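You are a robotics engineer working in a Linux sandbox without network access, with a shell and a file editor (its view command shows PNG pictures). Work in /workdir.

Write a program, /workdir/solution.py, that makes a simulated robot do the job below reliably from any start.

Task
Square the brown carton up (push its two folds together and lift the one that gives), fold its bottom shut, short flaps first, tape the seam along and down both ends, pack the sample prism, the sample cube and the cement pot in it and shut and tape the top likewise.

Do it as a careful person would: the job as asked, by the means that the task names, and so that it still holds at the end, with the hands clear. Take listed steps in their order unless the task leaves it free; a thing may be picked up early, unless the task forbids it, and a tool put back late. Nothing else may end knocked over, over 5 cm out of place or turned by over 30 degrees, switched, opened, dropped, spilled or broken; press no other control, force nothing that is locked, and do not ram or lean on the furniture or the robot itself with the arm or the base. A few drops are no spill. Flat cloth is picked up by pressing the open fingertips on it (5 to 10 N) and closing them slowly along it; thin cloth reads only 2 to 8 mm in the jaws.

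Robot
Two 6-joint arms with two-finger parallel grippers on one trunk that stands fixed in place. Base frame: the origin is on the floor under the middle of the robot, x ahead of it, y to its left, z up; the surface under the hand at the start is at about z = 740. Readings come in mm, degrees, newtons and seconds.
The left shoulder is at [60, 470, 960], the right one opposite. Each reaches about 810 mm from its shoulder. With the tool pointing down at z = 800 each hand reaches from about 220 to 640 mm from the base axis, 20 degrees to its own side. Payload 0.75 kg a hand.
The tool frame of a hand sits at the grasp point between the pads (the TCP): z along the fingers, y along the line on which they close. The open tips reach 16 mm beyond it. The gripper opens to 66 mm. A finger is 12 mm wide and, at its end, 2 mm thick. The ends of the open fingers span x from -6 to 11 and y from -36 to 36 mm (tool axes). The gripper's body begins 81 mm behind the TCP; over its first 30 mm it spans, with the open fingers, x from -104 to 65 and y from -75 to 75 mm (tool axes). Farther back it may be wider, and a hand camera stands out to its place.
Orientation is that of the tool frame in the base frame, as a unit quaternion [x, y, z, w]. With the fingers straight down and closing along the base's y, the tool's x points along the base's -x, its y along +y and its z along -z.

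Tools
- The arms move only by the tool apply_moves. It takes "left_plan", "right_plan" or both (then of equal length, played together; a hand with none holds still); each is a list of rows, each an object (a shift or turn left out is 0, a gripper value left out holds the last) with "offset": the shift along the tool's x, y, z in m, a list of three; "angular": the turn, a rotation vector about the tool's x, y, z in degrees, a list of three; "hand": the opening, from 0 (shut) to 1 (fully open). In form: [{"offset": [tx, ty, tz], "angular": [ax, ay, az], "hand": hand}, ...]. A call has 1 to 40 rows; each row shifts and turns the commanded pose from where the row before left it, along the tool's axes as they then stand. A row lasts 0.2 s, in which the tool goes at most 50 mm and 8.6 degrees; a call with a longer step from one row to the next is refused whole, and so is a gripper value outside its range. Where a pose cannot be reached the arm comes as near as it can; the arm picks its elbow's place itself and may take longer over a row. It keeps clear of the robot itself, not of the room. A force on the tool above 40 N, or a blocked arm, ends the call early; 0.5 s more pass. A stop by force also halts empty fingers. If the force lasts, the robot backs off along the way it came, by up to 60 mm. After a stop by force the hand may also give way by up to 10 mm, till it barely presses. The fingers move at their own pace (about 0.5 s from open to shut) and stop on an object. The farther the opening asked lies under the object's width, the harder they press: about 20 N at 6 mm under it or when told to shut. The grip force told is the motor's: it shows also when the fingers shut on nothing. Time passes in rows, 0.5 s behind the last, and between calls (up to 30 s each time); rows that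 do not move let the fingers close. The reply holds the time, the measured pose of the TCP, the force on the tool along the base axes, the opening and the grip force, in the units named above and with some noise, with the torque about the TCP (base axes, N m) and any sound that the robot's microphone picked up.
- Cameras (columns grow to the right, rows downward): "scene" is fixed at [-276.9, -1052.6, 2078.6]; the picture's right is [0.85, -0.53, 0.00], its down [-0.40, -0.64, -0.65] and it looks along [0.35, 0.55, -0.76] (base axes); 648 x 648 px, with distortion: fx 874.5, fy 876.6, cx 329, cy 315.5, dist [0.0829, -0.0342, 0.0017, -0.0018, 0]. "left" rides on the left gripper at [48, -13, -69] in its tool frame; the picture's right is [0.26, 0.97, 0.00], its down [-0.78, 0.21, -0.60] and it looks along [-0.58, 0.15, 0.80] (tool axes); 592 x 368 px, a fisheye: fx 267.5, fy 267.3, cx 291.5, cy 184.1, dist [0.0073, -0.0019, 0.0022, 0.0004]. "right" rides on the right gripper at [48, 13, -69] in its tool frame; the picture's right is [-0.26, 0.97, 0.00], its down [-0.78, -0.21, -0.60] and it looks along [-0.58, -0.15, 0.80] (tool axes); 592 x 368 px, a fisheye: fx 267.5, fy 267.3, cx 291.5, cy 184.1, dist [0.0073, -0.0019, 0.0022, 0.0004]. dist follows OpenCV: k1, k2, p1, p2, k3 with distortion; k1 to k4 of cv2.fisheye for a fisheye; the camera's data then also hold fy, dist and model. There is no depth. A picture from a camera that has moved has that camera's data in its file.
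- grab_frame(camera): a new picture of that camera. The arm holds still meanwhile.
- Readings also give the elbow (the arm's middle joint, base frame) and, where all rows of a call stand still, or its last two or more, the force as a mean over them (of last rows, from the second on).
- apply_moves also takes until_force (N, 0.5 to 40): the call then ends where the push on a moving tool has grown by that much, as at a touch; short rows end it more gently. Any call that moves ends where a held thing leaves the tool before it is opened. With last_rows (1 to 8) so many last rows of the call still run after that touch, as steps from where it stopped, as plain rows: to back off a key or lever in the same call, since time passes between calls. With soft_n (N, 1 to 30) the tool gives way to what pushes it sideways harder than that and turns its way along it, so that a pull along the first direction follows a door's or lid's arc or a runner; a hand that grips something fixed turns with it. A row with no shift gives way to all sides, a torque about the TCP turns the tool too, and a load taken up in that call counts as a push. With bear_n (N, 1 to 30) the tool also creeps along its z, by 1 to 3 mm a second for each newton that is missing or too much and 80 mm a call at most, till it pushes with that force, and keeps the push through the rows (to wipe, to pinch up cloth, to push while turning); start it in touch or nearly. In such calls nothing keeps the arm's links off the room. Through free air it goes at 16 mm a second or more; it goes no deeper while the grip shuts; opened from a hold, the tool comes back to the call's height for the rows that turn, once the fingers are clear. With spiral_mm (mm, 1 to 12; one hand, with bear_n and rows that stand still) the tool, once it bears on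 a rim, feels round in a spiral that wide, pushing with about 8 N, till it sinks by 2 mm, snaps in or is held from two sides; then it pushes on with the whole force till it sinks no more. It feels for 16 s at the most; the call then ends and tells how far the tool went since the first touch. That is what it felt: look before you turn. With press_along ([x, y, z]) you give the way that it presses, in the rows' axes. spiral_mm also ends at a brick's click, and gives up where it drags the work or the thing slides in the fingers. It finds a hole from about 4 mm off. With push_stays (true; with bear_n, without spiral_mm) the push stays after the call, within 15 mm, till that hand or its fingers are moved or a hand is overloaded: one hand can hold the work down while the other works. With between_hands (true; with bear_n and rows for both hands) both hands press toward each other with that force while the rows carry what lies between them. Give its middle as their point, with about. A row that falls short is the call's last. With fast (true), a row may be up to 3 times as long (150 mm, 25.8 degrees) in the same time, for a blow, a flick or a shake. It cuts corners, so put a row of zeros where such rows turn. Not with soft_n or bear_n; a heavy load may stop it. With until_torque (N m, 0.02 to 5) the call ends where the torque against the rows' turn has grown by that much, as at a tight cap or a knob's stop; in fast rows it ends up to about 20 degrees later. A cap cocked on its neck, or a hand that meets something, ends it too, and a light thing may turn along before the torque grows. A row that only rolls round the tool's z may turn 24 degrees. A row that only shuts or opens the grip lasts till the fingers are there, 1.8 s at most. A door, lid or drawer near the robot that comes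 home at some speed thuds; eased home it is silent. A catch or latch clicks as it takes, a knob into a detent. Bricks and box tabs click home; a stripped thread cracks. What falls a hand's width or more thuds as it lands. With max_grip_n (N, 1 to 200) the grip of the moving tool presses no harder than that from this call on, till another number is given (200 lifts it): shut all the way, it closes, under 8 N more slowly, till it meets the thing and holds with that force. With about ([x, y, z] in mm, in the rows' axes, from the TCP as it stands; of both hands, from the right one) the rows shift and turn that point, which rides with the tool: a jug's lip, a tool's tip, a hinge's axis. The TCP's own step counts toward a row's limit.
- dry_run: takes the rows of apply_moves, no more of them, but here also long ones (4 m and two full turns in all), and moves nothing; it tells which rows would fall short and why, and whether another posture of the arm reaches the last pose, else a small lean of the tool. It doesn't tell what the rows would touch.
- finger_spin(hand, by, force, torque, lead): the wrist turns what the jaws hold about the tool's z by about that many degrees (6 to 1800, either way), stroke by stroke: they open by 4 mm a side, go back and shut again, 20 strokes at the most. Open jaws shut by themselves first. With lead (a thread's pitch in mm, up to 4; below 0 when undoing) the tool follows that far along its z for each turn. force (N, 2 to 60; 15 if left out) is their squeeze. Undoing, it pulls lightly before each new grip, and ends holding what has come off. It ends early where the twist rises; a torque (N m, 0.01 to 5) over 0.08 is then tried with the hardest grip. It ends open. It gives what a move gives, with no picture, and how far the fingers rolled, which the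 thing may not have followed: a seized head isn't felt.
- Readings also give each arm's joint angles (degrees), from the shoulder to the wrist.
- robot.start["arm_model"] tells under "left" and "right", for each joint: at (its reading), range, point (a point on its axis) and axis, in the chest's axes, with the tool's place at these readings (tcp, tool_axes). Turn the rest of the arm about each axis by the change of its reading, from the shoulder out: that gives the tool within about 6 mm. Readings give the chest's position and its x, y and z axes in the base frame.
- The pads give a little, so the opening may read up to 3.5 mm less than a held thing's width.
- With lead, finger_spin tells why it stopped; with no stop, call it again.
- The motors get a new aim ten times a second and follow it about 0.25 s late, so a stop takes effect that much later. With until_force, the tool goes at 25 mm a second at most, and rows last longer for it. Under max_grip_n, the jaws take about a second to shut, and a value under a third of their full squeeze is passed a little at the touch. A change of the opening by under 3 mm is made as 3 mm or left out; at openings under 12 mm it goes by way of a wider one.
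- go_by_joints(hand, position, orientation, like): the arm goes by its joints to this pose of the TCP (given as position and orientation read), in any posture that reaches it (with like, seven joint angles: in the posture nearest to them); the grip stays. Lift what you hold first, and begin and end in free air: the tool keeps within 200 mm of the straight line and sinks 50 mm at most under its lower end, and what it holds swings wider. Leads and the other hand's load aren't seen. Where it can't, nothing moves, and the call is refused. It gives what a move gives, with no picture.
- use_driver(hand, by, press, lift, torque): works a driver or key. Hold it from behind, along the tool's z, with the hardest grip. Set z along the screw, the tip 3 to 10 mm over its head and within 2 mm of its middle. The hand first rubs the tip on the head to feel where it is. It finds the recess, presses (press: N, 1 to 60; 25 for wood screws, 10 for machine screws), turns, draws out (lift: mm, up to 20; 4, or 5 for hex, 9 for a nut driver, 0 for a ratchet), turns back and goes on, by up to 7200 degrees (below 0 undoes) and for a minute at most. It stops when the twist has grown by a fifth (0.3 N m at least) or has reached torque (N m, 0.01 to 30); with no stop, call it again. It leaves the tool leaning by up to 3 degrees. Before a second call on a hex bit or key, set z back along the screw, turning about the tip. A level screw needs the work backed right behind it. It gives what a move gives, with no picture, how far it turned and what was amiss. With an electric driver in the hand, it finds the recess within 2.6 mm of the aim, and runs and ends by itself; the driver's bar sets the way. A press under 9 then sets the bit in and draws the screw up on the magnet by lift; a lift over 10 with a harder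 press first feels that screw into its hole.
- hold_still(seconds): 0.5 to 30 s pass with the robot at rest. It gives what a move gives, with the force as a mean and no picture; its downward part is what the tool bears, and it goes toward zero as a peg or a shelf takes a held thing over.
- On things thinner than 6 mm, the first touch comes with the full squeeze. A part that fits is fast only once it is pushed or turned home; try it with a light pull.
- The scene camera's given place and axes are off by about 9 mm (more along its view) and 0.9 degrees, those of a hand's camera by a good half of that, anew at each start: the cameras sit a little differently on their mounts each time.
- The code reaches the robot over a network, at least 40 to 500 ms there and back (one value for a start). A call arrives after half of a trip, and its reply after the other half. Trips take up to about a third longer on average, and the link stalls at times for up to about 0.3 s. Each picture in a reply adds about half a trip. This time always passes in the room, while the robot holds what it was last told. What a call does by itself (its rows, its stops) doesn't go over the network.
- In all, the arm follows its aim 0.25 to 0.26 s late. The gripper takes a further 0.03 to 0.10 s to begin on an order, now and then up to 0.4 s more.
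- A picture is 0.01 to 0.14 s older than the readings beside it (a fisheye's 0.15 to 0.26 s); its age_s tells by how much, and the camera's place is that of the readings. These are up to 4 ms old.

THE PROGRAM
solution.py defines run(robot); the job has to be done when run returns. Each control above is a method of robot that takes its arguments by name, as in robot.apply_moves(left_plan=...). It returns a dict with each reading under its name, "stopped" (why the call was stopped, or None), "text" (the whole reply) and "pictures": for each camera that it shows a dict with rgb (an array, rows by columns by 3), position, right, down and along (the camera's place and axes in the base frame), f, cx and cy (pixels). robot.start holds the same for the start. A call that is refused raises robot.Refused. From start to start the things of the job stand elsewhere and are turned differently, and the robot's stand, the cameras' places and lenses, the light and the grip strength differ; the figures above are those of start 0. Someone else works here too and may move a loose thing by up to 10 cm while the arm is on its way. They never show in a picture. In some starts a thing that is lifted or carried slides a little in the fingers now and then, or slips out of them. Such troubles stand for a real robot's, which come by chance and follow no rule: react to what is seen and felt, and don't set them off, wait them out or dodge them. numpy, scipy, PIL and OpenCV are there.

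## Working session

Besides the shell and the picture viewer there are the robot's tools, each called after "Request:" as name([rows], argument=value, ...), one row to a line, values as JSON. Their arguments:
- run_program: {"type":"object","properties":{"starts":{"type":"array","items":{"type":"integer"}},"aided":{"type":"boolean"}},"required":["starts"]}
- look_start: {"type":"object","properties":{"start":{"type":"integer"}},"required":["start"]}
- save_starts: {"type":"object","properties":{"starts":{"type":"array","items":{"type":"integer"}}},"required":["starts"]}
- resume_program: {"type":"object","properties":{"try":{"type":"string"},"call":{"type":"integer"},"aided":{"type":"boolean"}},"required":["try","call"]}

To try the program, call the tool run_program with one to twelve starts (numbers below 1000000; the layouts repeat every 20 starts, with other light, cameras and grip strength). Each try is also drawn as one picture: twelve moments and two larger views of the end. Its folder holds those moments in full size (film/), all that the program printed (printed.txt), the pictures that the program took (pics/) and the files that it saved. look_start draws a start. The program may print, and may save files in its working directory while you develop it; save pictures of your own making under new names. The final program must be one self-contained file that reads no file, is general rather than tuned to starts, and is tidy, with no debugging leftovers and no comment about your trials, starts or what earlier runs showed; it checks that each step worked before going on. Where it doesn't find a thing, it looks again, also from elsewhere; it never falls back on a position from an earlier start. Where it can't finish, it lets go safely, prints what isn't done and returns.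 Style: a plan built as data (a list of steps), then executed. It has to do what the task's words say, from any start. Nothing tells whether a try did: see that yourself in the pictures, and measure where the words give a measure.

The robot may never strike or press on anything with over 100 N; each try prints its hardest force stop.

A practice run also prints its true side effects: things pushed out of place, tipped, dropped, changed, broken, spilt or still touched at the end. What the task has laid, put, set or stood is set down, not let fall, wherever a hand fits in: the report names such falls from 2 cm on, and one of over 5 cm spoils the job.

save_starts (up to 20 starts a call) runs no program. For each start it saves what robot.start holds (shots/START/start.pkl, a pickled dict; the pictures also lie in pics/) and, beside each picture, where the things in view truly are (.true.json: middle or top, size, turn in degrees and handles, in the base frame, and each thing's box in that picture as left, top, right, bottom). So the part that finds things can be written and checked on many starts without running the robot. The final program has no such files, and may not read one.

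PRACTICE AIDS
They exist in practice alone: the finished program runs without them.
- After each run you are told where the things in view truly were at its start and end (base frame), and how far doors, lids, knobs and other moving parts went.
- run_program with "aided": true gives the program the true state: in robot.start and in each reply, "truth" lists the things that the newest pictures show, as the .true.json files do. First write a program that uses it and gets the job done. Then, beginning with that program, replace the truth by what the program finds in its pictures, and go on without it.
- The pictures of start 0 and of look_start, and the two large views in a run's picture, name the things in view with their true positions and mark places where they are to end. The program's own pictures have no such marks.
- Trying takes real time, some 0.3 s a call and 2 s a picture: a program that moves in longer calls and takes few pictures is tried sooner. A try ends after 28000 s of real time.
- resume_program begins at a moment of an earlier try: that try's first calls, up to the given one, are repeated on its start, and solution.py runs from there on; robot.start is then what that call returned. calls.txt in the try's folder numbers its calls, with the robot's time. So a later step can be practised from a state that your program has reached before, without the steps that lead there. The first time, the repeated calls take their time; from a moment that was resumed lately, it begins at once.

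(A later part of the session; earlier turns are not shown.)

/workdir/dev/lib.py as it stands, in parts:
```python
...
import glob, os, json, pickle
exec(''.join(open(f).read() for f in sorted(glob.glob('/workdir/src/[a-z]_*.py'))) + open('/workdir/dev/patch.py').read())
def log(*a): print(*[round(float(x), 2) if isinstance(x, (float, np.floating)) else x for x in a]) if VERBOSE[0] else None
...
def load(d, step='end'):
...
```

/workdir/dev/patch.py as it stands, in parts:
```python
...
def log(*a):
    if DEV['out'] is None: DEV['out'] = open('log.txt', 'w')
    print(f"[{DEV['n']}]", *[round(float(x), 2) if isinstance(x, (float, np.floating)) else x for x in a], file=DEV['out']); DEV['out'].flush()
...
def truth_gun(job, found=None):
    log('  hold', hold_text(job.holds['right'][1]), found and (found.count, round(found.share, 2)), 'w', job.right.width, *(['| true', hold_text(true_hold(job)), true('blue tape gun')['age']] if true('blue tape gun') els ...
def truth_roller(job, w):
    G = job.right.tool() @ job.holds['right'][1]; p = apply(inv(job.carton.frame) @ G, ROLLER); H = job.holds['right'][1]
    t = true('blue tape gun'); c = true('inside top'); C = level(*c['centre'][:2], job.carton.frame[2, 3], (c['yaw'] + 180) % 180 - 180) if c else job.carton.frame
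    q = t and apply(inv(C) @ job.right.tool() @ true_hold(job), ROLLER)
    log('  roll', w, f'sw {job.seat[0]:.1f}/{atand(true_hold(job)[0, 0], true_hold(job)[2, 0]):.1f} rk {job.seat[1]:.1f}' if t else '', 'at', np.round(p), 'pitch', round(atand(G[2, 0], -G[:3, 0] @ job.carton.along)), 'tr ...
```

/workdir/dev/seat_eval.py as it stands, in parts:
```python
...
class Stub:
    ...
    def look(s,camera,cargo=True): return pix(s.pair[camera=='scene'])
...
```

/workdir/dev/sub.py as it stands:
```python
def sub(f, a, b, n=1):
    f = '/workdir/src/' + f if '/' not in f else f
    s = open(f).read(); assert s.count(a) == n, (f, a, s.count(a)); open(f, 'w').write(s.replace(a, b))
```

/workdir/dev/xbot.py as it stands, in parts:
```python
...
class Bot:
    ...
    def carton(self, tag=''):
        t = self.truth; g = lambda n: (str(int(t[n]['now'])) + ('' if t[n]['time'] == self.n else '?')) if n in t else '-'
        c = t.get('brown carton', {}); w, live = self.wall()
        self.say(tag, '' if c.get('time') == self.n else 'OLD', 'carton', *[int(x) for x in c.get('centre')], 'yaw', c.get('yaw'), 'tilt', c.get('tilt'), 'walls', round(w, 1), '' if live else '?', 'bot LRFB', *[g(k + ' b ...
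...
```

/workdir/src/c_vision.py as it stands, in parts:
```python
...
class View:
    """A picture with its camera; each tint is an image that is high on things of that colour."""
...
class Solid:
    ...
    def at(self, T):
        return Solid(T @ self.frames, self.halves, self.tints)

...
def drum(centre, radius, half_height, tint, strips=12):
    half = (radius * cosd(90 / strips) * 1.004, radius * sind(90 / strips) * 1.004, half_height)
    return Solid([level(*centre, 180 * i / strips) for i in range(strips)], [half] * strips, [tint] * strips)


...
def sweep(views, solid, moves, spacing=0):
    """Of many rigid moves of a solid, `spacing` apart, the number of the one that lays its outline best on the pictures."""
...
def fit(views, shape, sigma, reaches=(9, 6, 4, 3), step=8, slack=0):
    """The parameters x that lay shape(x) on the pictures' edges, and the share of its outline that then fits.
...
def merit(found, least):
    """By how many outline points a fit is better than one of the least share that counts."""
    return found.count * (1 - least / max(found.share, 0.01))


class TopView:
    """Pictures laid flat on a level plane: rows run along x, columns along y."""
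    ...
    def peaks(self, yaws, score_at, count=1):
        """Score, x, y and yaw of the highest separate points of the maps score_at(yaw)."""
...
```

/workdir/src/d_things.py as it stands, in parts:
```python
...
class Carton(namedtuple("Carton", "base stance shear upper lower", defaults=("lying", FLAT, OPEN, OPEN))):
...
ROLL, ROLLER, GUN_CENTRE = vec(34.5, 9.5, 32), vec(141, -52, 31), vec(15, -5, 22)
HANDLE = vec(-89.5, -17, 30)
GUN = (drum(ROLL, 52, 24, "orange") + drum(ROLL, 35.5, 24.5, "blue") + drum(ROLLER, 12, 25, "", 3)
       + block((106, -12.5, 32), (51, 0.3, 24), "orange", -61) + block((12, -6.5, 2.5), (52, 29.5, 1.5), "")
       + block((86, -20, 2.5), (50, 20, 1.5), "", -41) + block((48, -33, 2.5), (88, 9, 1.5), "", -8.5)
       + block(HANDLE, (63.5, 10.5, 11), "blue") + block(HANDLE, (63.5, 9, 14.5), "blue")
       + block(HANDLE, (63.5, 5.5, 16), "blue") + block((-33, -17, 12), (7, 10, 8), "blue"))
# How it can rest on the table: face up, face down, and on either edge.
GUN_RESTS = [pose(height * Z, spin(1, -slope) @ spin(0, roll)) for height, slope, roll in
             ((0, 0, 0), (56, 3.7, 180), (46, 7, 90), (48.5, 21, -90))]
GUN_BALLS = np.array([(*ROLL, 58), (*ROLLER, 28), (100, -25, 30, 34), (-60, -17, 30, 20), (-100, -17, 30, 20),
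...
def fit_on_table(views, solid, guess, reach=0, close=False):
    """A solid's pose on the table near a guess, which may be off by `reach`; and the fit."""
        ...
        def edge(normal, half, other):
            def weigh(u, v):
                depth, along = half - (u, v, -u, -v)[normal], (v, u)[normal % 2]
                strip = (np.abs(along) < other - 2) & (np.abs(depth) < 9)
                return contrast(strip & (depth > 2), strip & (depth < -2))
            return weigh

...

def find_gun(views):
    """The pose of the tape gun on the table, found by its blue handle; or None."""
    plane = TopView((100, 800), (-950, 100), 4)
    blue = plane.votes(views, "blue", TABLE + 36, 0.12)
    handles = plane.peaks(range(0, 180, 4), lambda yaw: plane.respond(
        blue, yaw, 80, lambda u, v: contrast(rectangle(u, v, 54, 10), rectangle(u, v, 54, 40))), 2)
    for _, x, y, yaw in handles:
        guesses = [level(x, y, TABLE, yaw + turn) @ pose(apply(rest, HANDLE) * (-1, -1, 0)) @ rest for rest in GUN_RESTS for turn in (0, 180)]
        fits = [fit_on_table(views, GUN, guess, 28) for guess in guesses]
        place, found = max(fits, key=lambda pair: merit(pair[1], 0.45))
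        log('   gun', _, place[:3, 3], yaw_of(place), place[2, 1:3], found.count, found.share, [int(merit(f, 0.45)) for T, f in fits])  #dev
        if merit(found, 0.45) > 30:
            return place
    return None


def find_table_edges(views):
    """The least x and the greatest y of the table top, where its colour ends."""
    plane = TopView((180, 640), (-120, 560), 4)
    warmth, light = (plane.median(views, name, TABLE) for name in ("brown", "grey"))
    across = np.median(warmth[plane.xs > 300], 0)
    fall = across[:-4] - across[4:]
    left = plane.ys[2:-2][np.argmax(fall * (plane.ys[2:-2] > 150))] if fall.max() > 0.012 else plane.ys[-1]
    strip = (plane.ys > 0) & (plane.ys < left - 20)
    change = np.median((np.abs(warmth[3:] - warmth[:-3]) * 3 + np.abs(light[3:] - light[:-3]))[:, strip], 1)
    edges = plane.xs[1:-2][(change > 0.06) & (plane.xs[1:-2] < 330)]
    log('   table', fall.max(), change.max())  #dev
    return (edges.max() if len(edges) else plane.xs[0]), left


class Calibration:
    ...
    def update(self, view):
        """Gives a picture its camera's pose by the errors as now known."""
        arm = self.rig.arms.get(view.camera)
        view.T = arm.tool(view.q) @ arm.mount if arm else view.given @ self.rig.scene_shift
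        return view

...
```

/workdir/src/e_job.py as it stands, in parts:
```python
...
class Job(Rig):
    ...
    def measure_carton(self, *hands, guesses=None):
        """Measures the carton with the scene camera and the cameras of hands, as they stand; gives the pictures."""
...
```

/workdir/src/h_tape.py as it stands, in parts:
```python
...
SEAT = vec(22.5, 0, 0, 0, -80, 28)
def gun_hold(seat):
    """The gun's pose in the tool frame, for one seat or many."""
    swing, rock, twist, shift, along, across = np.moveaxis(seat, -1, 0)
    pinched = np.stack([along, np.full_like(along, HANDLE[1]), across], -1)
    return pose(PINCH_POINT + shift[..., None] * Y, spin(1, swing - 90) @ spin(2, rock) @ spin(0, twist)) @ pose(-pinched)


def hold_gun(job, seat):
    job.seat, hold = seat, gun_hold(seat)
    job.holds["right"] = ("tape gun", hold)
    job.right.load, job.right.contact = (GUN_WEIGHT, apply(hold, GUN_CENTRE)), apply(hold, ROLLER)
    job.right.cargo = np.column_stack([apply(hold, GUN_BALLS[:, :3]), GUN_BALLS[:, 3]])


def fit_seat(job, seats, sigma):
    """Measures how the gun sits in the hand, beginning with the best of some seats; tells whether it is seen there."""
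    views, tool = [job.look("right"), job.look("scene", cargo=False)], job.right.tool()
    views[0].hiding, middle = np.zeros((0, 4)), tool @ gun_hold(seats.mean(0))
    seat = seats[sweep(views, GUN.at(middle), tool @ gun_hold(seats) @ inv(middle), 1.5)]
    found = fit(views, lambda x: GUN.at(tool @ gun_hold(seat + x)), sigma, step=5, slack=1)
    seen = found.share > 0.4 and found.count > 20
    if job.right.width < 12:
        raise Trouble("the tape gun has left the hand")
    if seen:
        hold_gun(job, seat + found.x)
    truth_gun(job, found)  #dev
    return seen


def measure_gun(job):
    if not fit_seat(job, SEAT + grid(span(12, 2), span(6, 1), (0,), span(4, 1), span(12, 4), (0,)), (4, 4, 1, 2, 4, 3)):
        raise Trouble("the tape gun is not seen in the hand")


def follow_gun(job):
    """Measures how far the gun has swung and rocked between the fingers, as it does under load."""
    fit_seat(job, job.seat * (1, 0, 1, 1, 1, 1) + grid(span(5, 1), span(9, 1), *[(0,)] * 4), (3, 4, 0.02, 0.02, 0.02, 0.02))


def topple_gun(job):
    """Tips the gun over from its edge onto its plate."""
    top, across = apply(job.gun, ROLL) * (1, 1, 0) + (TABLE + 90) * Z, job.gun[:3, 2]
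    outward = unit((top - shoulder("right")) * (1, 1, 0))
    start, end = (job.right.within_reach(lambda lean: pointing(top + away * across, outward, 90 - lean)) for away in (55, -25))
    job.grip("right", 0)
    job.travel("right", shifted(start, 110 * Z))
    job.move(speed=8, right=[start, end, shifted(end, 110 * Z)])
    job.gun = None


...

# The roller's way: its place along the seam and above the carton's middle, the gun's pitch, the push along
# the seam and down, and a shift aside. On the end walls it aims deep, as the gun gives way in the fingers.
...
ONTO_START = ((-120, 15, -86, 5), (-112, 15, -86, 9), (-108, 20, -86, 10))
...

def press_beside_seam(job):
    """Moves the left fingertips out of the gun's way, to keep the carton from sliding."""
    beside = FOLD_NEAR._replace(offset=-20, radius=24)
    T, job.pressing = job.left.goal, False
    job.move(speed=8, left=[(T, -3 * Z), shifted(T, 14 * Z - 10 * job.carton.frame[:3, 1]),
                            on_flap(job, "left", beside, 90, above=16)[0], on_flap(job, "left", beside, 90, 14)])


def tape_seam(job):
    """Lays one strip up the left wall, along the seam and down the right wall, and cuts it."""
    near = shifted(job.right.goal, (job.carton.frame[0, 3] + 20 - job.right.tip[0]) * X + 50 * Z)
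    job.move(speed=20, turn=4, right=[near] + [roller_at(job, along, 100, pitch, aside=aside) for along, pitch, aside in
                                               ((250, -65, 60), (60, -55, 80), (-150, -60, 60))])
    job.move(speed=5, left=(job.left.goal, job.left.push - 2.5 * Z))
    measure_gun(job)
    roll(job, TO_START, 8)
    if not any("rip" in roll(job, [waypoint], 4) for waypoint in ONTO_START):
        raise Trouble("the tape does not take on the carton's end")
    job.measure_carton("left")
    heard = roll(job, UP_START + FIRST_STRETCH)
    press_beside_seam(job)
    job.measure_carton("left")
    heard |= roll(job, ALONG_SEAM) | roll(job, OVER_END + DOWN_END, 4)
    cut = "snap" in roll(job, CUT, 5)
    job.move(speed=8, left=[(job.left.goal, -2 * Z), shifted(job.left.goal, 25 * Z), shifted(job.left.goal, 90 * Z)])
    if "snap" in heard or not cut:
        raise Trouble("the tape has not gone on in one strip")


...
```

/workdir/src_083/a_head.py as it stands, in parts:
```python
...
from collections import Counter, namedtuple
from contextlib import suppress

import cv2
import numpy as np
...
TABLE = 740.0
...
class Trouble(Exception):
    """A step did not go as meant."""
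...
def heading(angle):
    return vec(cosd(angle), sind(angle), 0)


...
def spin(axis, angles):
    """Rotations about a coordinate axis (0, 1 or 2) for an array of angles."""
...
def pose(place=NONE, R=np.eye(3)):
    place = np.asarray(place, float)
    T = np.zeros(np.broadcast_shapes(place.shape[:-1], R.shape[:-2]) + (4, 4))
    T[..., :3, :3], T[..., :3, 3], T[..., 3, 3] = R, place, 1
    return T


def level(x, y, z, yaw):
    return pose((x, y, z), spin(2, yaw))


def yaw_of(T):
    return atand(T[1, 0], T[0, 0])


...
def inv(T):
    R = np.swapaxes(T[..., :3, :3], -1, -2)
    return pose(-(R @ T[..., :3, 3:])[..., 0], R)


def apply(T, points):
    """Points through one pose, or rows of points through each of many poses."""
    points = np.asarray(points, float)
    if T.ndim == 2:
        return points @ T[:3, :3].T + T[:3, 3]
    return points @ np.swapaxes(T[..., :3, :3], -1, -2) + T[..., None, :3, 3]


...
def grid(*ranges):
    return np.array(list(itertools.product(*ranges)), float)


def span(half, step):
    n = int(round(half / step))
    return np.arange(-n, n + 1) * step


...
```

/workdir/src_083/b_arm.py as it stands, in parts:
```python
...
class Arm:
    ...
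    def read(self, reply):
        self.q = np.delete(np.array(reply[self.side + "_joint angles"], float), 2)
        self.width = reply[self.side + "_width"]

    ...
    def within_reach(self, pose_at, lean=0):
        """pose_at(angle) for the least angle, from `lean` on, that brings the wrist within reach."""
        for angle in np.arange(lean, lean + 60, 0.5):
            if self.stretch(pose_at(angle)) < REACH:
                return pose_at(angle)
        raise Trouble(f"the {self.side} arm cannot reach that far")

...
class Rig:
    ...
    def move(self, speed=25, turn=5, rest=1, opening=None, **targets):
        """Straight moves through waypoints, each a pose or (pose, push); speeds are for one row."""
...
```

```bash
cd /workdir && cat dev/sub.py && cat > tmp/e.py <<'E'
exec(open('/workdir/dev/sub.py').read())
f='/workdir/src/h_tape.py'
s=open(f).read()
a=s.index('def fit_seat'); b=s.index('def topple_gun')
s=s[:a]+'''def fit_seat(job, seats, sigma):
    """Measures how the gun sits in the hand, beginning with the best of some seats; tells whether it is seen there."""
    views, tool = [job.look("right"), job.look("scene", cargo=False)], job.right.tool()
    if job.right.width < 12:
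        raise Trouble("the tape gun has left the hand")
    middle = tool @ gun_hold(seats.mean(0))
    glossy = apply(middle, HANDLE + np.linspace(20, -60, 5)[:, None] * X)
    views[0].hiding = np.column_stack([glossy, np.full(5, 17)])
    seat = seats[sweep(views, HELD_GUN.at(middle), tool @ gun_hold(seats) @ inv(middle), 1.5)]
    found = fit(views, lambda x: HELD_GUN.at(tool @ gun_hold(seat + x)), sigma, step=4, slack=1)
    seen = found.share > 0.38 and found.count > 20
    if seen:
        hold_gun(job, seat + found.x)
    truth_gun(job, found)  #dev
    return seen


def measure_gun(job):
    """Measures the seat of a gun that may have slid anywhere between the pads."""
    if not fit_seat(job, SEAT + grid(span(16, 2), span(7, 1.4), (0,), (0,), span(20, 4), (0,)), (4, 4, 0.3, 0.5, 4, 2)):
        raise Trouble("the tape gun is not seen in the hand")


def follow_gun(job):
    """Measures how far the gun has swung and rocked between the fingers, as it does under load."""
    seats = job.seat * (1, 0, 0, 0, 1, 1) + grid(span(5, 1), span(13, 1), *[(0,)] * 4)
    if not fit_seat(job, seats, (3, 4, 0.3, 0.5, 2, 0.5)):
        measure_gun(job)


'''+s[b:]
a=s.index("# The roller's way"); b=s.index('def press_beside_seam')
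s=s[:a]+'''# The roller's way: its place along the seam and above the carton's middle, the gun's pitch, the push along the seam
# and down, how far that push rocks the gun in the fingers (as last seen, if not given), and a shift aside.
WALL, FIRM = 135.5, 6.3                                 # the roller's place on an end wall; the rock at which the pads hold
TO_START = ((-156, 70, -68), (-156, 40, -78), (-156, 15, -86), (-138, 15, -86))
UP_START = ((28, -82), (40, -78), (50, -74))            # height and pitch; the push is that under which the tape took
OVER_START = ((-WALL, 57, -70, 2, 0, 5), (-WALL, 66, -66, 0.5, 0, 2), (-122, 74, -63), (-103, 72, -62))
FIRST_STRETCH = ((-103, 68, -62, 1, 5, 1.5), (-101, 68, -62, 1, 8, 3.5), (-88, 68, -62, 1, 10, 5.5), (-68, 68, -63, 1, 10, FIRM))
ALONG_SEAM = ((-40, 67, -62, 1, 10, FIRM), (0, 67, -60, 1, 10, FIRM), (40, 67, -58, 1, 9, FIRM), (75, 68, -52, 0.5, 7, FIRM),
              (100, 68, -45, 0.5, 5.5, FIRM), (112, 68, -38, 0.5, 4.5, 6))
OVER_END = ((114, 69, -35, 0, 3, 4), (116, 69, -35, 0, 1.5, 1), (120, 72, -35, 0, 0, -1.5), (138, 68, -35), (140, 54, -35))
DOWN_END = ((WALL, 51, -35, -2.5, 0, -3, -2), (WALL, 50, -35, -4.5, 0, -5.5, -4),
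            *((WALL, height, -35, -5.5, 0, -FIRM, -6) for height in (49, 39, 27, 15)))
CUT = ((WALL, 4, -35, -5.5, 0, -FIRM, -6), *((WALL, 4, pitch, -3.2, 0, -FIRM, -5) for pitch in (-42, -50, -57)),
       (170, 2, -50), (300, 12, -50))


def roller_at(job, along, height, pitch, forward=0, down=0, rock=None, aside=0):
    """The right hand's pose and push for the roller at a place over the carton; less steep if out of reach."""
    frame, seat = job.carton.frame, job.seat.copy()
    seat[1] = seat[1] if rock is None else rock

    def hand(less):
        R = frame[:3, :3] @ spin(1, 180 + pitch + less) @ spin(0, -90)
        return pose(apply(frame, (along, aside, height)) - R @ ROLLER, R) @ inv(gun_hold(seat))

    return job.right.within_reach(hand), forward * job.carton.along - down * Z


def roll(job, waypoints, speed=5):
    """Leads the roller through waypoints; gives the sounds heard: "rip" as tape runs off, "snap" as it parts."""
    job.heard.clear()
    for waypoint in waypoints:
        job.move(speed=speed, turn=2, rest=2, right=roller_at(job, *waypoint))
        follow_gun(job)
        truth_roller(job, waypoint)  #dev
    return set(job.heard)


def stick_tape_end(job):
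    """Presses the roller on the left wall, harder and harder, till the tape takes; gives the push that did it."""
    for push in np.arange(3, 9):
        if "rip" in roll(job, [(-WALL, 15, -86, push, 0, FIRM)], 4):
            return push
    raise Trouble("the tape does not take on the carton's end")


'''+s[b:]
open(f,'w').write(s)
sub(f,'''    if not any("rip" in roll(job, [waypoint], 4) for waypoint in ONTO_START):
        raise Trouble("the tape does not take on the carton's end")
    job.measure_carton("left")
    heard = roll(job, UP_START + FIRST_STRETCH)
''','''    push = stick_tape_end(job)
    job.measure_carton("left")
    heard = roll(job, [(-WALL, height, pitch, push + 0.5, 0, FIRM) for height, pitch in UP_START])
    heard |= roll(job, OVER_START + FIRST_STRETCH)
''')
sub('/workdir/src/d_things.py','''# How it can rest on the table''','''HELD_GUN = GUN + drum(ROLLER, 12.3, 24, "orange", 4)    # from the side, the tape is seen round the roller
# How it can rest on the table''')
sub('/workdir/dev/patch.py',"log('  roll', w,","log('  roll', tuple(round(float(x), 1) if x % 1 else int(x) for x in w),")
E
python3 tmp/e.py && dev/build from 88:12 "tape bottom" until "turn upright"
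```

```text
def sub(f, a, b, n=1):
    f = '/workdir/src/' + f if '/' not in f else f
    s = open(f).read(); assert s.count(a) == n, (f, a, s.count(a)); open(f, 'w').write(s.replace(a, b))
runs/088_start12 call 496 tape bottom
```

Request:
resume_program(try="runs/088_start12", call=496, aided=true)

```text
start 12: the program ran to its end; ended at 912 s after 200 calls; force stops 0; side effects: sample cube was let fall 5 cm into its place; picture: runs/089_start12/film.png
truly, at the start (base frame, mm): brown carton middle [264.0, -231.0, 742.0], turned -101.0 degrees; sample prism middle [405.0, 203.0, 760.0], turned 169.0 degrees; brown carton inside top [215.0, -222.0, 828.0], turned -101.0 degrees; sample cube middle [340.0, -43.0, 765.0], turned -169.0 degrees; cement pot middle [319.0, 97.0, 763.0], turned 141.0 degrees; brown carton left wall middle [271.0, -197.0, 749.0], turned to 2.0 degrees (shut 90.0, open 0.0); brown carton left top flap middle [364.0, -216.0, 749.0], turned to 0.0 degrees (shut 90.0, open 0.0); brown carton front top flap middle [361.0, -251.0, 742.0], turned to 0.0 degrees (shut 90.0, open 0.0); brown carton back top flap middle [327.0, -417.0, 752.0], turned to 0.0 degrees (shut 90.0, open 0.0); brown carton back wall middle [230.0, -398.0, 752.0], turned to 178.0 degrees (shut 90.0, open 0.0); brown carton left bottom flap middle [177.0, -178.0, 749.0], turned to 0.0 degrees (shut 90.0, open 0.0); brown carton right top flap middle [316.0, -451.0, 745.0], turned to -0.0 degrees (shut 90.0, open 0.0); brown carton right wall middle [223.0, -433.0, 745.0], turned to 2.0 degrees (shut 90.0, open 0.0); brown carton front bottom flap middle [167.0, -212.0, 742.0], turned to 0.0 degrees (shut 90.0, open 0.0); brown carton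 back bottom flap middle [133.0, -378.0, 752.0], turned to 0.0 degrees (shut 90.0, open 0.0); leaflet middle [636.0, -195.0, 873.0], turned -69.0 degrees
truly, at the end (base frame, mm): brown carton middle [250.0, -128.0, 881.0], turned -86.0 degrees; sample prism middle [431.0, 192.0, 760.0], turned 98.0 degrees; brown carton inside top [337.0, -122.0, 931.0], turned -86.0 degrees; sample cube middle [420.0, 55.0, 765.0], turned 79.0 degrees; cement pot middle [521.0, 131.0, 763.0], turned -161.0 degrees; brown carton right bottom flap middle [344.0, -203.0, 933.0], turned to 90.1 degrees (shut 90.0, open 0.0); brown carton left bottom flap middle [330.0, -47.0, 933.0], turned to 90.0 degrees (shut 90.0, open 0.0); brown carton right wall middle [346.0, -247.0, 881.0], turned to 87.9 degrees (shut 90.0, open 0.0); brown carton left wall middle [329.0, -4.0, 881.0], turned to 87.9 degrees (shut 90.0, open 0.0); brown carton back bottom flap middle [381.0, -125.0, 937.0], turned to 89.7 degrees (shut 90.0, open 0.0); brown carton front bottom flap middle [293.0, -125.0, 937.0], turned to 90.3 degrees (shut 90.0, open 0.0); brown carton right top flap middle [346.0, -247.0, 787.0], turned to 0.1 degrees (shut 90.0, open 0.0); brown carton left top flap middle [329.0, -4.0, 787.0], turned to 1.0 degrees (shut 90.0, open 0.0); brown carton back wall middle [424.0, -122.0, 881.0], turned to 92.1 degrees (shut 90.0, open 0.0); brown carton back top flap middle [423.0, -122.0, 783.0], turned to 1.1 degrees (shut 90.0, open 0.0); brown carton front top flap middle [250.0, -128.0, 783.0], turned to -0.3 degrees (shut 90.0, open 0.0)
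truly, parts that move: brown carton left wall turns from 90 (shut) to 0 (open) degrees: 2 at the start, 2 to 135 on the way, 87.9 at the end; brown carton left top flap turns from 90 (shut) to 0 (open) degrees: 0 at the start, 0 to 2.1 on the way, 1 at the end; brown carton front top flap turns from 90 (shut) to 0 (open) degrees: 0 at the start, -0.5 to 2 on the way, -0.3 at the end; brown carton back top flap turns from 90 (shut) to 0 (open) degrees: 0 at the start, -0.7 to 1.1 on the way, 1.1 at the end; brown carton back wall turns from 90 (shut) to 0 (open) degrees: 178 at the start, 45 to 178 on the way, 92.1 at the end; brown carton left bottom flap turns from 90 (shut) to 0 (open) degrees: 0 at the start, 0 to 158.9 on the way, 90 at the end; brown carton right top flap turns from 90 (shut) to 0 (open) degrees: -0 at the start, -0 to 0.1 on the way, 0.1 at the end; brown carton right wall turns from 90 (shut) to 0 (open) degrees: 2 at the start, 2 to 135 on the way, 87.9 at the end
```

```bash
cd /workdir && dev/r | cut -c1-110; dev/s 89; dev/l 89 12 "= check bottom" | grep "tape " | tr '\n' ' ' | sed 's/\[[0-9]*\] tape//g'
```

```text
(-156,70,-68) sw 23.0/22.3 rk -0.3 at [-155 -2 70] pitch -68 true [-155 1 72] [] 116, 0.74
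(-156,40,-78) sw 23.4/22.5 rk -0.1 at [-155 -1 39] pitch -76 true [-156 1 41] [] 108, 0.64
(-156,15,-86) sw 23.4/22.2 rk -0.1 at [-156 -1 16] pitch -79 true [-156 2 18] [] 115, 0.71
(-138,15,-86) sw 23.2/22.4 rk -0.1 at [-138 -3 7] pitch -82 true [-139 -1 10] [] 119, 0.73
(-135.5,15,-86,3,0,6.3) sw 22.9/21.9 rk 6.3 at [-136 -1 10] pitch -78 true [-138 2 13] [] 123, 0.66
(-135.5,15,-86,4,0,6.3) sw 23.0/22.1 rk 6.8 at [-138 -2 18] pitch -77 true [-138 0 22] [r] 124, 0.68
(-135.5,28,-82,4.5,0,6.3) sw 23.4/22.5 rk 6.9 at [-136 -2 26] pitch -76 true [-137 -0 28] [] 119, 0.65
(-135.5,40,-78,4.5,0,6.3) sw 23.2/22.1 rk 6.8 at [-136 2 35] pitch -75 true [-136 5 38] [r] 129, 0.71
(-135.5,50,-74,4.5,0,6.3) sw 23.4/21.6 rk 6.9 at [-136 2 49] pitch -73 true [-136 6 51] [r] 122, 0.67
(-135.5,57,-70,2,0,5) sw 22.9/22.0 rk 5.3 at [-134 5 55] pitch -70 true [-136 8 58] [] 126, 0.69
(-135.5,66,-66,0.5,0,2) sw 22.8/22.1 rk 0.6 at [-130 1 63] pitch -67 true [-131 3 65] [] 134, 0.73
(-122,74,-63) sw 22.7/22.1 rk -0.2 at [-120 0 71] pitch -64 true [-123 2 74] [] 151, 0.82
(-103,72,-62) sw 22.1/21.9 rk -0.3 at [-104 2 70] pitch -62 true [-106 3 73] [] 139, 0.74
(-103,68,-62,1,5,1.5) sw 22.6/21.6 rk 0.3 at [-95 -1 66] pitch -63 true [-96 2 68] [r] 143, 0.76
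(-101,68,-62,1,8,3.5) sw 23.1/22.7 rk 2.9 at [-95 -2 65] pitch -63 true [-94 -0 68] [r] 140, 0.76
(-88,68,-62,1,10,5.5) sw 23.1/22.3 rk 6.6 at [-89 -1 65] pitch -61 true [-90 1 69] [r] 155, 0.79
(-68,68,-63,1,10,6.3) sw 22.9/21.9 rk 6.7 at [-71 -0 65] pitch -62 true [-71 2 68] [r,r] 148, 0.7
(-40,67,-62,1,10,6.3) sw 22.6/22.3 rk 6.5 at [-41 1 65] pitch -62 true [-42 1 69] [r,r] 194, 0.73
(0,67,-60,1,10,6.3) sw 22.4/22.0 rk 6.3 at [0 1 65] pitch -60 true [-2 1 68] [r,r,r] 196, 0.74
(40,67,-58,1,9,6.3) sw 22.3/22.5 rk 6.3 at [42 2 65] pitch -58 true [42 0 68] [r,r,r,r] 197, 0.76
(75,68,-52,0.5,7,6.3) sw 22.1/22.1 rk 6.2 at [75 -0 66] pitch -52 true [73 -1 68] [r,r,r,r,r] 169, 0.82
(100,68,-45,0.5,5.5,6.3) sw 22.2/22.4 rk 6.4 at [102 -0 67] pitch -45 true [101 -1 68] [r,r,r,r,r,r,r] 129, 0.
(112,68,-38,0.5,4.5,6) sw 22.0/22.6 rk 5.9 at [115 -1 66] pitch -38 true [114 -2 67] [r,r,r,r,r,r,r] 106, 0.77
(114,69,-35,0,3,4) sw 22.5/23.1 rk 3.7 at [116 -1 67] pitch -36 true [113 -2 68] [] 102, 0.85
(116,69,-35,0,1.5,1) sw 22.8/23.4 rk 0.3 at [118 -1 67] pitch -36 true [115 -1 68] [] 84, 0.72
(120,72,-35,0,0,-1.5) sw 22.7/23.0 rk -1.5 at [119 1 71] pitch -35 true [117 2 71] [] 96, 0.65
(138,68,-35) sw 23.1/23.3 rk -1.4 at [137 -2 70] pitch -35 true [135 -0 70] [] 104, 0.7
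(140,54,-35) sw 23.3/23.0 rk -1.3 at [140 -1 55] pitch -35 true [138 2 55] [] 101, 0.7
(135.5,51,-35,-2.5,0,-3,-2) sw 21.9/22.2 rk -5.1 at [136 2 45] pitch -37 true [136 3 46] [r] 95, 0.68
(135.5,50,-35,-4.5,0,-5.5,-4) sw 21.3/21.7 rk -6.3 at [136 -3 47] pitch -36 true [136 -2 48] [r] 99, 0.6
(135.5,49,-35,-5.5,0,-6.3,-6) sw 21.0/21.1 rk -6.4 at [136 -5 47] pitch -36 true [135 -3 48] [r] 114, 0.67
(135.5,39,-35,-5.5,0,-6.3,-6) sw 20.8/21.6 rk -6.5 at [136 -3 38] pitch -35 true [134 -3 40] [r] 113, 0.67
(135.5,27,-35,-5.5,0,-6.3,-6) sw 21.0/20.9 rk -6.5 at [136 -4 25] pitch -35 true [135 -1 26] [r,r] 117, 0.71
(135.5,15,-35,-5.5,0,-6.3,-6) sw 20.9/21.0 rk -6.5 at [136 -3 13] pitch -35 true [135 -2 14] [r,r,r] 121, 0.73
(135.5,4,-35,-5.5,0,-6.3,-6) sw 21.0/21.8 rk -6.5 at [137 -3 2] pitch -36 true [135 -3 3] [] 122, 0.75
(135.5,4,-42,-3.2,0,-6.3,-5) sw 21.5/21.4 rk -6.2 at [136 -4 3] pitch -42 true [134 -1 3] [] 126, 0.89
(135.5,4,-50,-3.2,0,-6.3,-5) sw 21.6/21.7 rk -6.2 at [136 -2 3] pitch -50 true [135 -1 4] ['snap'] 128, 0.85
(135.5,4,-57,-3.2,0,-6.3,-5) sw 21.8/21.4 rk -6.0 at [140 -1 5] pitch -57 true [137 3 6] ['snap'] 142, 0.76
(170,2,-50) sw 21.9/21.1 rk -6.1 at [171 0 1] pitch -50 true [169 4 2] ['snap'] 108, 0.83
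(300,12,-50) sw 21.9/21.3 rk -6.1 at [299 1 15] pitch -50 true [298 6 16] ['snap'] 117, 0.81
089_start12: [696] ===== turn upright clock 911 cpu 36 | [696] end clock 911 cpu 36
 -108 57.3 [ 7. 8. 19.]  -90 57.3 [7. 8.]  -72 57.3 [ 5. 10. 18.]  -54 57.3 [20. 3. 11. 18.]  -36 57.3 [20. 0. 12. 16.]  -18 57.3 [19. 2. 13. 13.]  0 57.3 [18. 5. 14. 9.]  18 57.3 [17. 7. 16. 8.]  36 57.3 [10. 16.]  54 57.3 [12. 18.]  72 57.3 [14. 18.]  90 57.3 [15. 18.]  108 57.3 [17. 13. 19.]  -123.5 45.3 [15.]  -123.5 35.3 [15.]  -123.5 25.3 [15.]  123.5 45.3 [21. 21.]  123.5 35.3 [21. 20.]  123.5 25.3 [20. 21.] 
```

```bash
cd /workdir && python3 - <<'E'
import glob,re
for f in sorted(glob.glob('/workdir/runs/0[6-9]*/log.txt')):
    L=open(f).read().split('\n'); step=''; 
    for i,l in enumerate(L):
        if '=====' in l: step=l[:40]
        if "'stopped'" in l and 'left the tool' in l:
            nxt=[x for x in L[i:i+60] if '  seen ' in x][:1]
            print(f.split('/')[3],step,'|',l[:7],l[34:55],'thud' in l,'| prev:',L[i-1][:90],'| next:',nxt and nxt[0][-70:])
E
cat src/f_goods.py
```

```text
076_start3 [434] ===== tape bottom clock 603 cpu 7 | [549]   row 5 (right hand): t True | prev: [548]   roll (170, 0, -50, 0, 0) at [170.  -1.  -1.] pitch -50 true [166.   5.   4.] ['sna | next: []
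079_start4 [137] ===== make room clock 210 cpu 29 | [191]   row 7 (left hand): th False | prev: [186]   seen sample cube [425.82 106.21] 69.09 (37, 0.67) | true cent [423.0, 108.0, 765.0 | next: []
083_start12 [139] ===== make room clock 192 cpu 31 | [228]   row 8 (left hand): th False | prev: [224]   seen sample cube [338.9  -42.89] 10.55 (25, 0.45) | true cent [340.0, -43.0, 765.0 | next: []
083_start9 [385] ===== take gun clock 674 cpu 46 | [400]   row 5 (right hand): t False | prev: [398]   gun width 21.9 | next: []
088_start12 [140] ===== make room clock 183 cpu 22 | [211]   row 8 (left hand): th False | prev: [205]   seen sample cube [339.16 -46.92] 11.21 (59, 0.7) | true cent [340.0, -43.0, 765.0] | next: -27.65] 49.82 None | true cent [321.0, -24.0, 765.0] yaw -131.0 tilt 0
088_start12 [666] ===== shut bottom clock 865 cpu 74 | [673]   row 15 (right hand):  False | prev: [667]   let go False [-24.72 -64.33 150.38] | next: []
088_start3 [846] ===== tape bottom clock 1135 cpu 1 | [847]   row 14 (right hand):  True | prev: [846] ===== tape bottom clock 1135 cpu 101 | next: 24.19] -90.76 None | true cent [251.0, -420.0, 769.0] yaw -91.0 tilt 0
088_start4 [684] ===== pack cube clock 1017 cpu 78 | [702]   row 6 (left hand): th False | prev: [695]   seen sample cube [538.58 119.86] 54.63 (61, 0.73) | true cent [537.0, 120.0, 765.0 | next: 5 114.24] 51.68 None | true cent [532.0, 115.0, 765.0] yaw 53.0 tilt 0
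# --------------------------------------------------------------------------------------- goods

LIFT_REACH = {PRISM.name: 520, CUBE.name: 610, POT.name: 630}   # from the left shoulder
PAD_POINT = vec(2, 0, 0)


def reach_of(place):
    return norm(place[..., :2, 3] - shoulder("left")[:2])


def footprint(good, place):
    """Points round a good's foot, for one pose or many."""
    a, b = good.half[:2]
    if good is POT:
        return apply(place, [a * heading(angle) for angle in range(0, 360, 30)])
    return apply(place, [(u, v, 0) for u in np.linspace(-a, a, int(a / 12) + 1) for v in (-b, 0, b)])


def room_from(boxes, points):
    """How far each set of points stays from all the boxes."""
    return np.min([box_distance(*box, points).min(-1) for box in boxes] + [np.full(points.shape[:-2], 1e3)], 0)


def other_things(job, good):
    return [box for name, box in job.obstacles().items() if name in ("carton", "gun", *job.places) and name != good.name]


def pull_of(good, place):
    """The shift that brings a good near enough to be lifted."""
    excess = reach_of(place) - LIFT_REACH[good.name]
    return unit((shoulder("left") - place[:3, 3]) * (1, 1, 0)) * (excess + 20) * (excess > 0)


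def lane_of(good, place):
    """Boxes that cover a good's way as it is pulled in."""
    return [good.solid.bounds(shifted(place, t * pull_of(good, place))) for t in np.linspace(0, 1, 8)]


def working_room(job):
    """Boxes on the table that the carton and the hands at its ends will need."""
    x = job.spot("upright")[0, 3]
    boxes = [(pose((x, 100, TABLE)), vec(62, 125, 50)), (pose((x, -200, TABLE)), vec(190, 285, 50))]
    return boxes + [Carton(base).bounds for base in sheet_path(job)]


def free_spot(job, good, place, avoid):
    """The spot nearest to a place at which a good can be set down and taken again, outside boxes to avoid if there is any."""
    turns = range(-90, 90, 15) if good is PRISM else (0,)
    x = grid(range(220, 660, 10), range(60, 400, 10), turns)
    bearing = atand(x[:, 1] - shoulder("left")[1], x[:, 0] - shoulder("left")[0])
    spots = pose(x * (1, 1, 0) + TABLE * Z, spin(2, bearing + x[:, 2]))
    spots = spots[(reach_of(spots) > 290) & (reach_of(spots) < LIFT_REACH[good.name] - 12)]
    points = footprint(good, spots)
    edge = np.minimum(points[..., 0].min(1) - max(job.edges[0], PLATFORM_FRONT + 40), job.edges[1] - points[..., 1].max(1))
    shortfall = 30 * np.maximum(0, 32 - room_from(other_things(job, good), points)) + 30 * np.maximum(0, 18 - edge)
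    for weight, boxes in avoid:
        shortfall += weight * np.clip(14 - room_from(boxes, points), 0, 60)
    return spots[np.argmin(shortfall + 0.1 * norm(spots[:, :3, 3] - place[:3, 3]))]


def grasps_of(job, good, lean):
    """Poses in which the left hand can take a good, the best first."""
    place, arm, rated = job.places[good.name], job.left, []
    outward = unit((place[:3, 3] - shoulder("left")) * (1, 1, 0))
    for turn in range(0, 360, {PRISM.name: 180, CUBE.name: 90, POT.name: 30}[good.name]):
        toward, top = heading(yaw_of(place) + turn), place[:3, 3] + (2 * good.half[2] - 4) * Z
        try:
            T = arm.within_reach(lambda angle: pointing(top, toward, 90 - angle, at=PAD_POINT), lean)
        except Trouble:
            continue
        q = arm.joints(T)
        if easy(q) and toward @ outward > -0.35:
            room = job.clearance("left", q, ignore=(good.name, "table", "beyond"))
            rated.append((min(room, 12) + 4 * toward @ outward - 60 * T[2, 2] - 0.008 * gap(T, arm.goal)[1], T))
    if not rated:
        raise Trouble(f"the {good.name} is out of reach")
    return max(rated, key=lambda r: r[0])[1]


def look_again(job, good, reach=14, least=0.58):
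    """Tells whether the left camera shows a good about where it is thought to lie; if not, searches for it."""
    before = job.places[good.name]
    place, found = fit_on_table([job.look("left")], good.solid, before, reach, close=True)
    truth_place(good.name, place, found)  #dev
    if found.share > least and found.count >= 14 and gap(before, place)[0] < 0.75 * reach:
        job.places[good.name] = place
        return True
    job.find_goods([good])
    return False


def hover_over(job, good, target):
    """Takes the left hand over target(), a pose that depends on the good's place, till the good is seen to stay."""
    for least in (0.58, 0.5, 0.42, 0.35):
        job.travel("left", shifted(target(), -65 * target()[:3, 2]))
        if look_again(job, good, least=least) and gap(target(), job.left.goal)[1] < 35:
            return target()
    raise Trouble(f"the {good.name} does not stay in its place")


def pull_in(job, good):
    """Draws a good that is too far out to be lifted toward the arm, with the fingertips on its top."""
    def on_top(part=0.0, above=0.0):
        place = job.places[good.name]
        pull = pull_of(good, place)
        outward = unit((place[:3, 3] - shoulder("left")) * (1, 1, 0))
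        point = place[:3, 3] + (2 * good.half[2] + above) * Z + 5 * outward + part * pull
        return job.left.within_reach(lambda lean: pointing(point, outward, 88 - lean))

    job.grip("left", 0)
    hover_over(job, good, on_top)
    pull = pull_of(good, job.places[good.name])
    trim = job.settle("left", on_top(0, 8), axes=(1, 1, 0))
    job.move(speed=8, left=(shifted(on_top(), trim), -8 * Z))
    job.move(speed=8, left=[(shifted(on_top(part), trim), 3.5 * unit(pull) - 8 * Z) for part in np.linspace(0, 1, 6)])
    job.move(speed=8, left=[on_top(1), on_top(1, 70)])
    job.places[good.name] = shifted(job.places[good.name], pull)
    look_again(job, good, 28)


def take(job, good, lean=0):
    """Lifts a good with the left hand."""
    arm = job.left
    job.grip("left", 1)
    T = hover_over(job, good, lambda: grasps_of(job, good, lean))
    if reach_of(job.places[good.name]) > LIFT_REACH[good.name] + 15:
        raise Trouble(f"the {good.name} lies too far out to be lifted")
    trim = job.settle("left", shifted(T, -26 * T[:3, 2]))
    place, found = fit_on_table([job.look("left")], good.solid, job.places[good.name], 14, close=True)
    truth_place(good.name, place, found)  #dev
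    if found.share < 0.35 or (np.abs(apply(inv(job.places[good.name]), place[:3, 3])) > 3 + good.half / 4).any():
        raise Trouble(f"the {good.name} is no longer under the hand")
    job.settle("left", shifted(T, trim))
    job.grip("left", 0)
    if abs(job.grip("left", 0) - 2 * good.half[1] + 2) > 5:
        raise Trouble(f"the hand has missed the {good.name}")
    hold = inv(arm.tool()) @ job.places.pop(good.name)
    job.holds["left"] = (good, hold)
    centres = apply(hold, [(u, 0, good.half[2]) for u in span(good.half[0] - good.half[1], 30)])
    arm.load, arm.cargo = (good.weight, centres.mean(0)), np.column_stack([centres, [1.3 * good.half[1]] * len(centres)])
    job.shift("left", 80 * Z, speed=12)
    truth_hold(job, good)  #dev


def release(job, T):
    """Lowers the left hand to T, where what it holds stands, and lets go gently."""
    arm = job.left
    trim = job.settle("left", shifted(T, 14 * Z))
    job.move(speed=4, left=shifted(T, trim - 2 * Z))
    arm.load = (0.0, NONE)
    job.move(rest=2, left=shifted(T, trim - 2 * Z))
    for opening in np.linspace(arm.width / 66 + 0.1, 1, 3):
        job.grip("left", min(opening, 1))
    job.forget_hold("left")


def put_down(job, spot):
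    """Carries the held good to a place on the table."""
    good, hold = job.holds["left"]
    log('  aside', good.name, spot[:2, 3], yaw_of(spot))  #dev
    targets = [spot @ pose(NONE, spin(2, turn)) @ inv(hold) for turn in range(0, 360, 180 if good is PRISM else 90)]
    outward = unit((spot[:3, 3] - shoulder("left")) * (1, 1, 0))
    T = min(targets, key=lambda T: T[:3, 0] @ outward)
    T = job.left.within_reach(lambda lean: turned(T, np.cross(outward, Z), lean, spot[:3, 3]))
    job.travel("left", shifted(T, 80 * Z))
    release(job, T)
    job.places[good.name] = level(*(T @ hold)[:2, 3], TABLE, yaw_of(T @ hold))
    job.shift("left", -70 * T[:3, 2])
    look_again(job, good)


def arrange(job, goods, needed):
    """Brings goods within lifting reach, and all goods out of the needed boxes."""
    for _ in range(12):
        lying = [good for good in GOODS if good.name in job.places]
        far = [good for good in lying if pull_of(good, job.places[good.name]).any()]
        lanes = {good.name: lane_of(good, job.places[good.name]) for good in far}

        def within(boxes, good, margin):
            return room_from(boxes, footprint(good, job.places[good.name])) < margin

        def lanes_but(good):
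            return [box for name, lane in lanes.items() if name != good.name for box in lane]

        wanted = [good for good in far if good.name in [g.name for g in goods] or within(needed, good, 0)]
        free = [good for good in far if not any(within(lanes[good.name], other, 8) for other in lying if other is not good)]
        near = [good for good in lying if good.name not in lanes]
        blocking = [good for good in near if wanted and within(lanes_but(good), good, 8)]
        in_the_way = [good for good in near if within(needed, good, 0)]
        if wanted and free:
            pull_in(job, free[0])
        elif blocking or in_the_way:
            good = max(blocking or in_the_way, key=lambda g: g.half[0])
            spot = free_spot(job, good, job.places[good.name], [(10, lanes_but(good)), (2, needed)])
            take(job, good)
            put_down(job, spot)
        elif wanted:
            pull_in(job, min(wanted, key=lambda g: reach_of(job.places[g.name])))
        else:
            return
    raise Trouble("the goods cannot be brought out of the way")


def make_room(job):
    arrange(job, GOODS, working_room(job))
    job.go_home("left")


# Where each good goes: along and across the carton, and the hand's lean along and across it.
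BERTHS = {PRISM.name: (-28, 44.5, 0, 24), CUBE.name: (18, -6, 10, 0), POT.name: (-44, -4, 0, 0)}
FLOOR = TABLE + 2 * BOARD


def pack(job, good):
    """Sets a good down in the carton; the prism by the far wall, which takes a hand that leans."""
    along, across, lean, tilt = BERTHS[good.name]
    if good.name in job.packed:
        return

    def inside(above, part=1.0):
        base = job.carton.base

        def hand(angle):
            T = turned(pointing(NONE, base[:3, 0], 90 - angle), base[:3, 0], tilt, NONE)
            lowest = footprint(good, T @ hold)[:, 2].min()
            middle = apply(T @ hold, good.half[2] * Z)
            return shifted(T, (apply(base, (along, across * part, 0)) - middle) * (1, 1, 0) + (FLOOR + above - lowest) * Z)

        return job.left.within_reach(hand, lean)

    arrange(job, [good], [])
    take(job, good, lean)
    T, hold = job.left.goal, job.holds["left"][1]
    job.travel("left", shifted(T, (1010 - T[2, 3]) * Z + unit(shoulder("left") - T[:3, 3]) * (1, 1, 0) * max(0, reach_of(T) - 490)))
    job.approach(lambda _: {"left": inside(225, 0.65)}, None)
    job.move(speed=15, left=[inside(160, 0.65), inside(105), inside(40)])
    T = inside(0)
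    release(job, T)
    job.move(speed=12, left=[shifted(T, -38 * T[:3, 2]), inside(95, 0.8), inside(215, 0.65)])
    berth = level(*apply(T @ hold, good.half[2] * Z)[:2], FLOOR, yaw_of(T @ hold))
    view = job.look_at("left", berth[:3, 3], apply(job.carton.base, (-30, -10, 290)))
    top = apply(berth, grid(span(0.6, 0.2), span(0.6, 0.2), (2,)) * good.half)
    uv = view.project(top[view.sees(top)])
    shown = view.sample("red", uv) > 0.08 if good is POT else view.sample("brown", uv) < 0.075
    truth_place(good.name, berth); log('   shown', len(uv), np.mean(shown), np.median(view.sample("brown", uv)), np.median(view.sample("red", uv)))  #dev
    if shown.sum() < 0.6 * len(uv):
        raise Trouble(f"the {good.name} is not seen at its place in the carton")
    job.packed[good.name] = inv(job.carton.base) @ berth
```

```bash
cd /workdir && head -30 src/a_head.py | grep -n import && cat > tmp/e.py <<'E'
exec(open('/workdir/dev/sub.py').read())
f='/workdir/src/d_things.py'
s=open(f).read()
a=s.index('def find_gun'); b=s.index('def find_table_edges')
s=s[:a]+'''def find_gun(views):
    """The pose of the tape gun on the table, found by its blue handle and its roll; or None."""
    plane = TopView((100, 800), (-950, 200), 5)
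    votes = lru_cache(None)(lambda tint, z: plane.votes(views, tint, z, 0.12))
    marks = [("blue", HANDLE + along * X) for along in span(50, 20)] + [("orange", ROLL + 44 * heading(a)) for a in (0, 90, 270)]
    fits = []
    for rest in GUN_RESTS:
        def score_at(yaw):
            points = [(tint, apply(level(0, 0, TABLE, yaw) @ rest, mark)) for tint, mark in marks]
            return sum(np.roll(votes(tint, round(p[2], -1)), np.rint(-p[:2] / plane.cell).astype(int), (0, 1)) for tint, p in points)

        fits += [fit_on_table(views, GUN, level(x, y, TABLE, yaw) @ rest, 28) for _, x, y, yaw in plane.peaks(range(0, 360, 6), score_at, 2)]
    place, found = max(fits, key=lambda pair: merit(pair[1], 0.45))
    log('   gun', place[:3, 3], yaw_of(place), place[2, :3], found.count, found.share, [int(merit(f, 0.45)) for T, f in fits])  #dev
    return place if merit(found, 0.45) > 30 else None


'''+s[b:]
open(f,'w').write(s)
sub(f,"face up, face down, and on either edge.","face up, face down, on either edge, and on its head.")
sub(f,"(48.5, 21, -90))]","(48.5, 21, -90), (85, -49, -90))]")
sub('a_head.py',"from contextlib import suppress\n","from contextlib import suppress\nfrom functools import lru_cache\n")
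sub('h_tape.py',"(-103, 72, -62))","(-108, 72, -62))")
sub('h_tape.py',"((-103, 68, -62, 1, 5, 1.5), (-101, 68, -62, 1, 8, 3.5),","((-108, 68, -62, 0.7, 5, 0.7), (-104, 68, -62, 1, 8, 3.3),")
E
python3 tmp/e.py; cat > dev/gun_eval.py <<'E'
exec(open('/workdir/dev/lib.py').read())
import sys,time
for d in sorted(sum([glob.glob('/workdir/runs/'+p) for p in sys.argv[1].split(',')],[])):
    if not os.path.exists(d+'/dev.pkl'): continue
    D = pickle.load(open(d + '/dev.pkl', 'rb'))
    files = sorted(glob.glob(d + '/pics/*.png'), key=lambda f: int(os.path.basename(f).split('_')[0])); files = files[len(files) - len(D['views']):]
    vs=[]
    for e,f in zip(D['views'],files):
        v = View.__new__(View); vars(v).update(e); v.tints = {}; v.file=f; vs.append(v)
    done=0
    for tri in zip(vs,vs[1:],vs[2:]):
        if [v.camera for v in tri]==['scene','right','right'] and tri[0].step.startswith(('survey','take gun','gun back')) and tri[2].n-tri[0].n<10 and done<int(sys.argv[2]):
            for v in tri: v.rgb=cv2.imread(v.file)[:, :, ::-1].copy()
            t=tri[2].truth.get('blue tape gun'); print(d[14:],tri[0].n,t and (t['centre'],t['yaw'],t['tilt']),end=''); t0=time.time(); find_gun(list(tri)); done+=1
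print(time.time()-t0)
E
python3 dev/gun_eval.py '088_*,083_*' 3 | cut -c1-190 | sed 's/  */ /g'
```

```text
6:import itertools
7:from collections import Counter, namedtuple
8:from contextlib import suppress
10:import cv2
11:import numpy as np
12:from scipy import ndimage
13:from scipy.spatial.transform import Rotation
083_start10 123 ([548.0, -618.0, 769.0], 30.0, 0) gun [ 554.34 -610.83 740. ] 30.36 [0. 0. 1.] 437 0.85 [205, 204, -15, -8, -131, -80, -124, -125, -132, 0]
083_start13 135 ([435.0, -568.0, 769.0], 4.0, 0) gun [ 437.06 -567.95 740. ] 4.04 [0. 0. 1.] 384 0.86 [11, 181, -2, -15, -35, -33, -45, -28, -18, -18]
083_start14 124 ([414.0, -606.0, 769.0], 10.0, 0) gun [ 420.29 -603.51 740. ] 10.71 [0. 0. 1.] 447 0.8 [40, 195, 3, 2, -36, -46, -31, -52, -175, -163]
083_start8 129 ([444.0, -611.0, 769.0], 9.0, 0) gun [ 445. -614.37 740. ] 9.16 [0. 0. 1.] 453 0.83 [207, 21, -1, -8, -80, -87, -122, -116, -140, -167]
083_start9 127 ([457.0, -499.0, 769.0], 1.0, 0) gun [ 462.05 -497.81 740. ] 1.11 [0. 0. 1.] 431 0.77 [179, 177, -56, -12, -54, -64, -104, -141, -99, 0]
083_start9 404 ([379.0, -502.0, 767.0], -48.0, 176) gun [ 382.94 -500.74 796. ] -47.77 [ 0.06 0. -1. ] 219 0.86 [-95, -36, 104, 104, -187, -135, -123, -118, -87, -85]
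083_start9 411 ([379.0, -502.0, 767.0], -48.0, 176) gun [ 383.15 -500.72 796. ] -47.65 [ 0.06 0. -1. ] 214 0.9 [-90, -14, 106, 20, -152, 11, -87, -95, -97, -93]
088_start12 132 ([329.0, -703.0, 769.0], 22.0, 0) gun [ 328.14 -705.34 740. ] 21.78 [0. 0. 1.] 247 0.68 [11, 83, 13, 13, 15, -46, 10, -53, -6, 3]
088_start12 697 ([525.0, -696.0, 827.0], -60.0, 90) gun [ 498. -716.24 825. ] -60.28 [-0.75 -0.66 0. ] 180 0.62 [-116, -125, -51, -53, -69, -63, -64, -56, -53, 50]
088_start12 705 ([525.0, -696.0, 827.0], -60.0, 90) gun [ 498.38 -715.45 825. ] -60.53 [-0.75 -0.66 0. ] 132 0.61 [-104, -59, -58, -61, -95, -76, -51, -39, 33, 34]
088_start3 134 ([443.0, -558.0, 769.0], 18.0, 0) gun [ 443.89 -561.24 740. ] 17.44 [0. 0. 1.] 488 0.83 [224, 224, -4, -54, -79, -96, -152, -125, -137, -154]
088_start3 853 ([251.0, -420.0, 769.0], -91.0, 0) gun [ 250.11 -424.19 740. ] -90.76 [0. 0. 1.] 298 0.85 [140, -78, -63, -27, -56, -60, -46, -47, -57, -132]
088_start4 131 ([483.0, -516.0, 769.0], 20.0, 0) gun [ 488.82 -516.78 740. ] 20.28 [0. 0. 1.] 399 0.75 [158, 158, -78, -16, -88, -80, -97, -123, -116, -108]
088_start4 604 ([487.0, -519.0, 769.0], 19.0, 0) gun [ 491.51 -520.63 740. ] 19.91 [0. 0. 1.] 154 0.84 [71, 31, 21, 21, -39, -46, -69, -45, -37, -54]
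088_start4 1122 ([493.0, -514.0, 769.0], 19.0, 0) gun [ 497.68 -514.84 740. ] 19.13 [0. 0. 1.] 162 0.83 [74, 73, -33, 16, -52, -49, -82, -51, -15, -40]
088_start9 127 ([457.0, -499.0, 769.0], 1.0, 0) gun [ 461.11 -498.21 740. ] 1.22 [0. 0. 1.] 447 0.8 [194, 196, -60, 0, -68, -58, -110, -120, -135, 0]
088_start9 586 ([470.0, -500.0, 769.0], 0.0, 0) gun [ 474.45 -499.17 740. ] 0.65 [0. 0. 1.] 274 0.86 [116, 130, -49, -47, -40, -40, -75, -78, -28, -88]
088_start9 1033 ([460.0, -501.0, 769.0], 0.0, 0) gun [ 464.48 -499.96 740. ] -0.03 [0. 0. 1.] 249 0.84 [115, 115, -48, -22, -33, -36, -67, -83, -69, -18]
9.459692239761353
```

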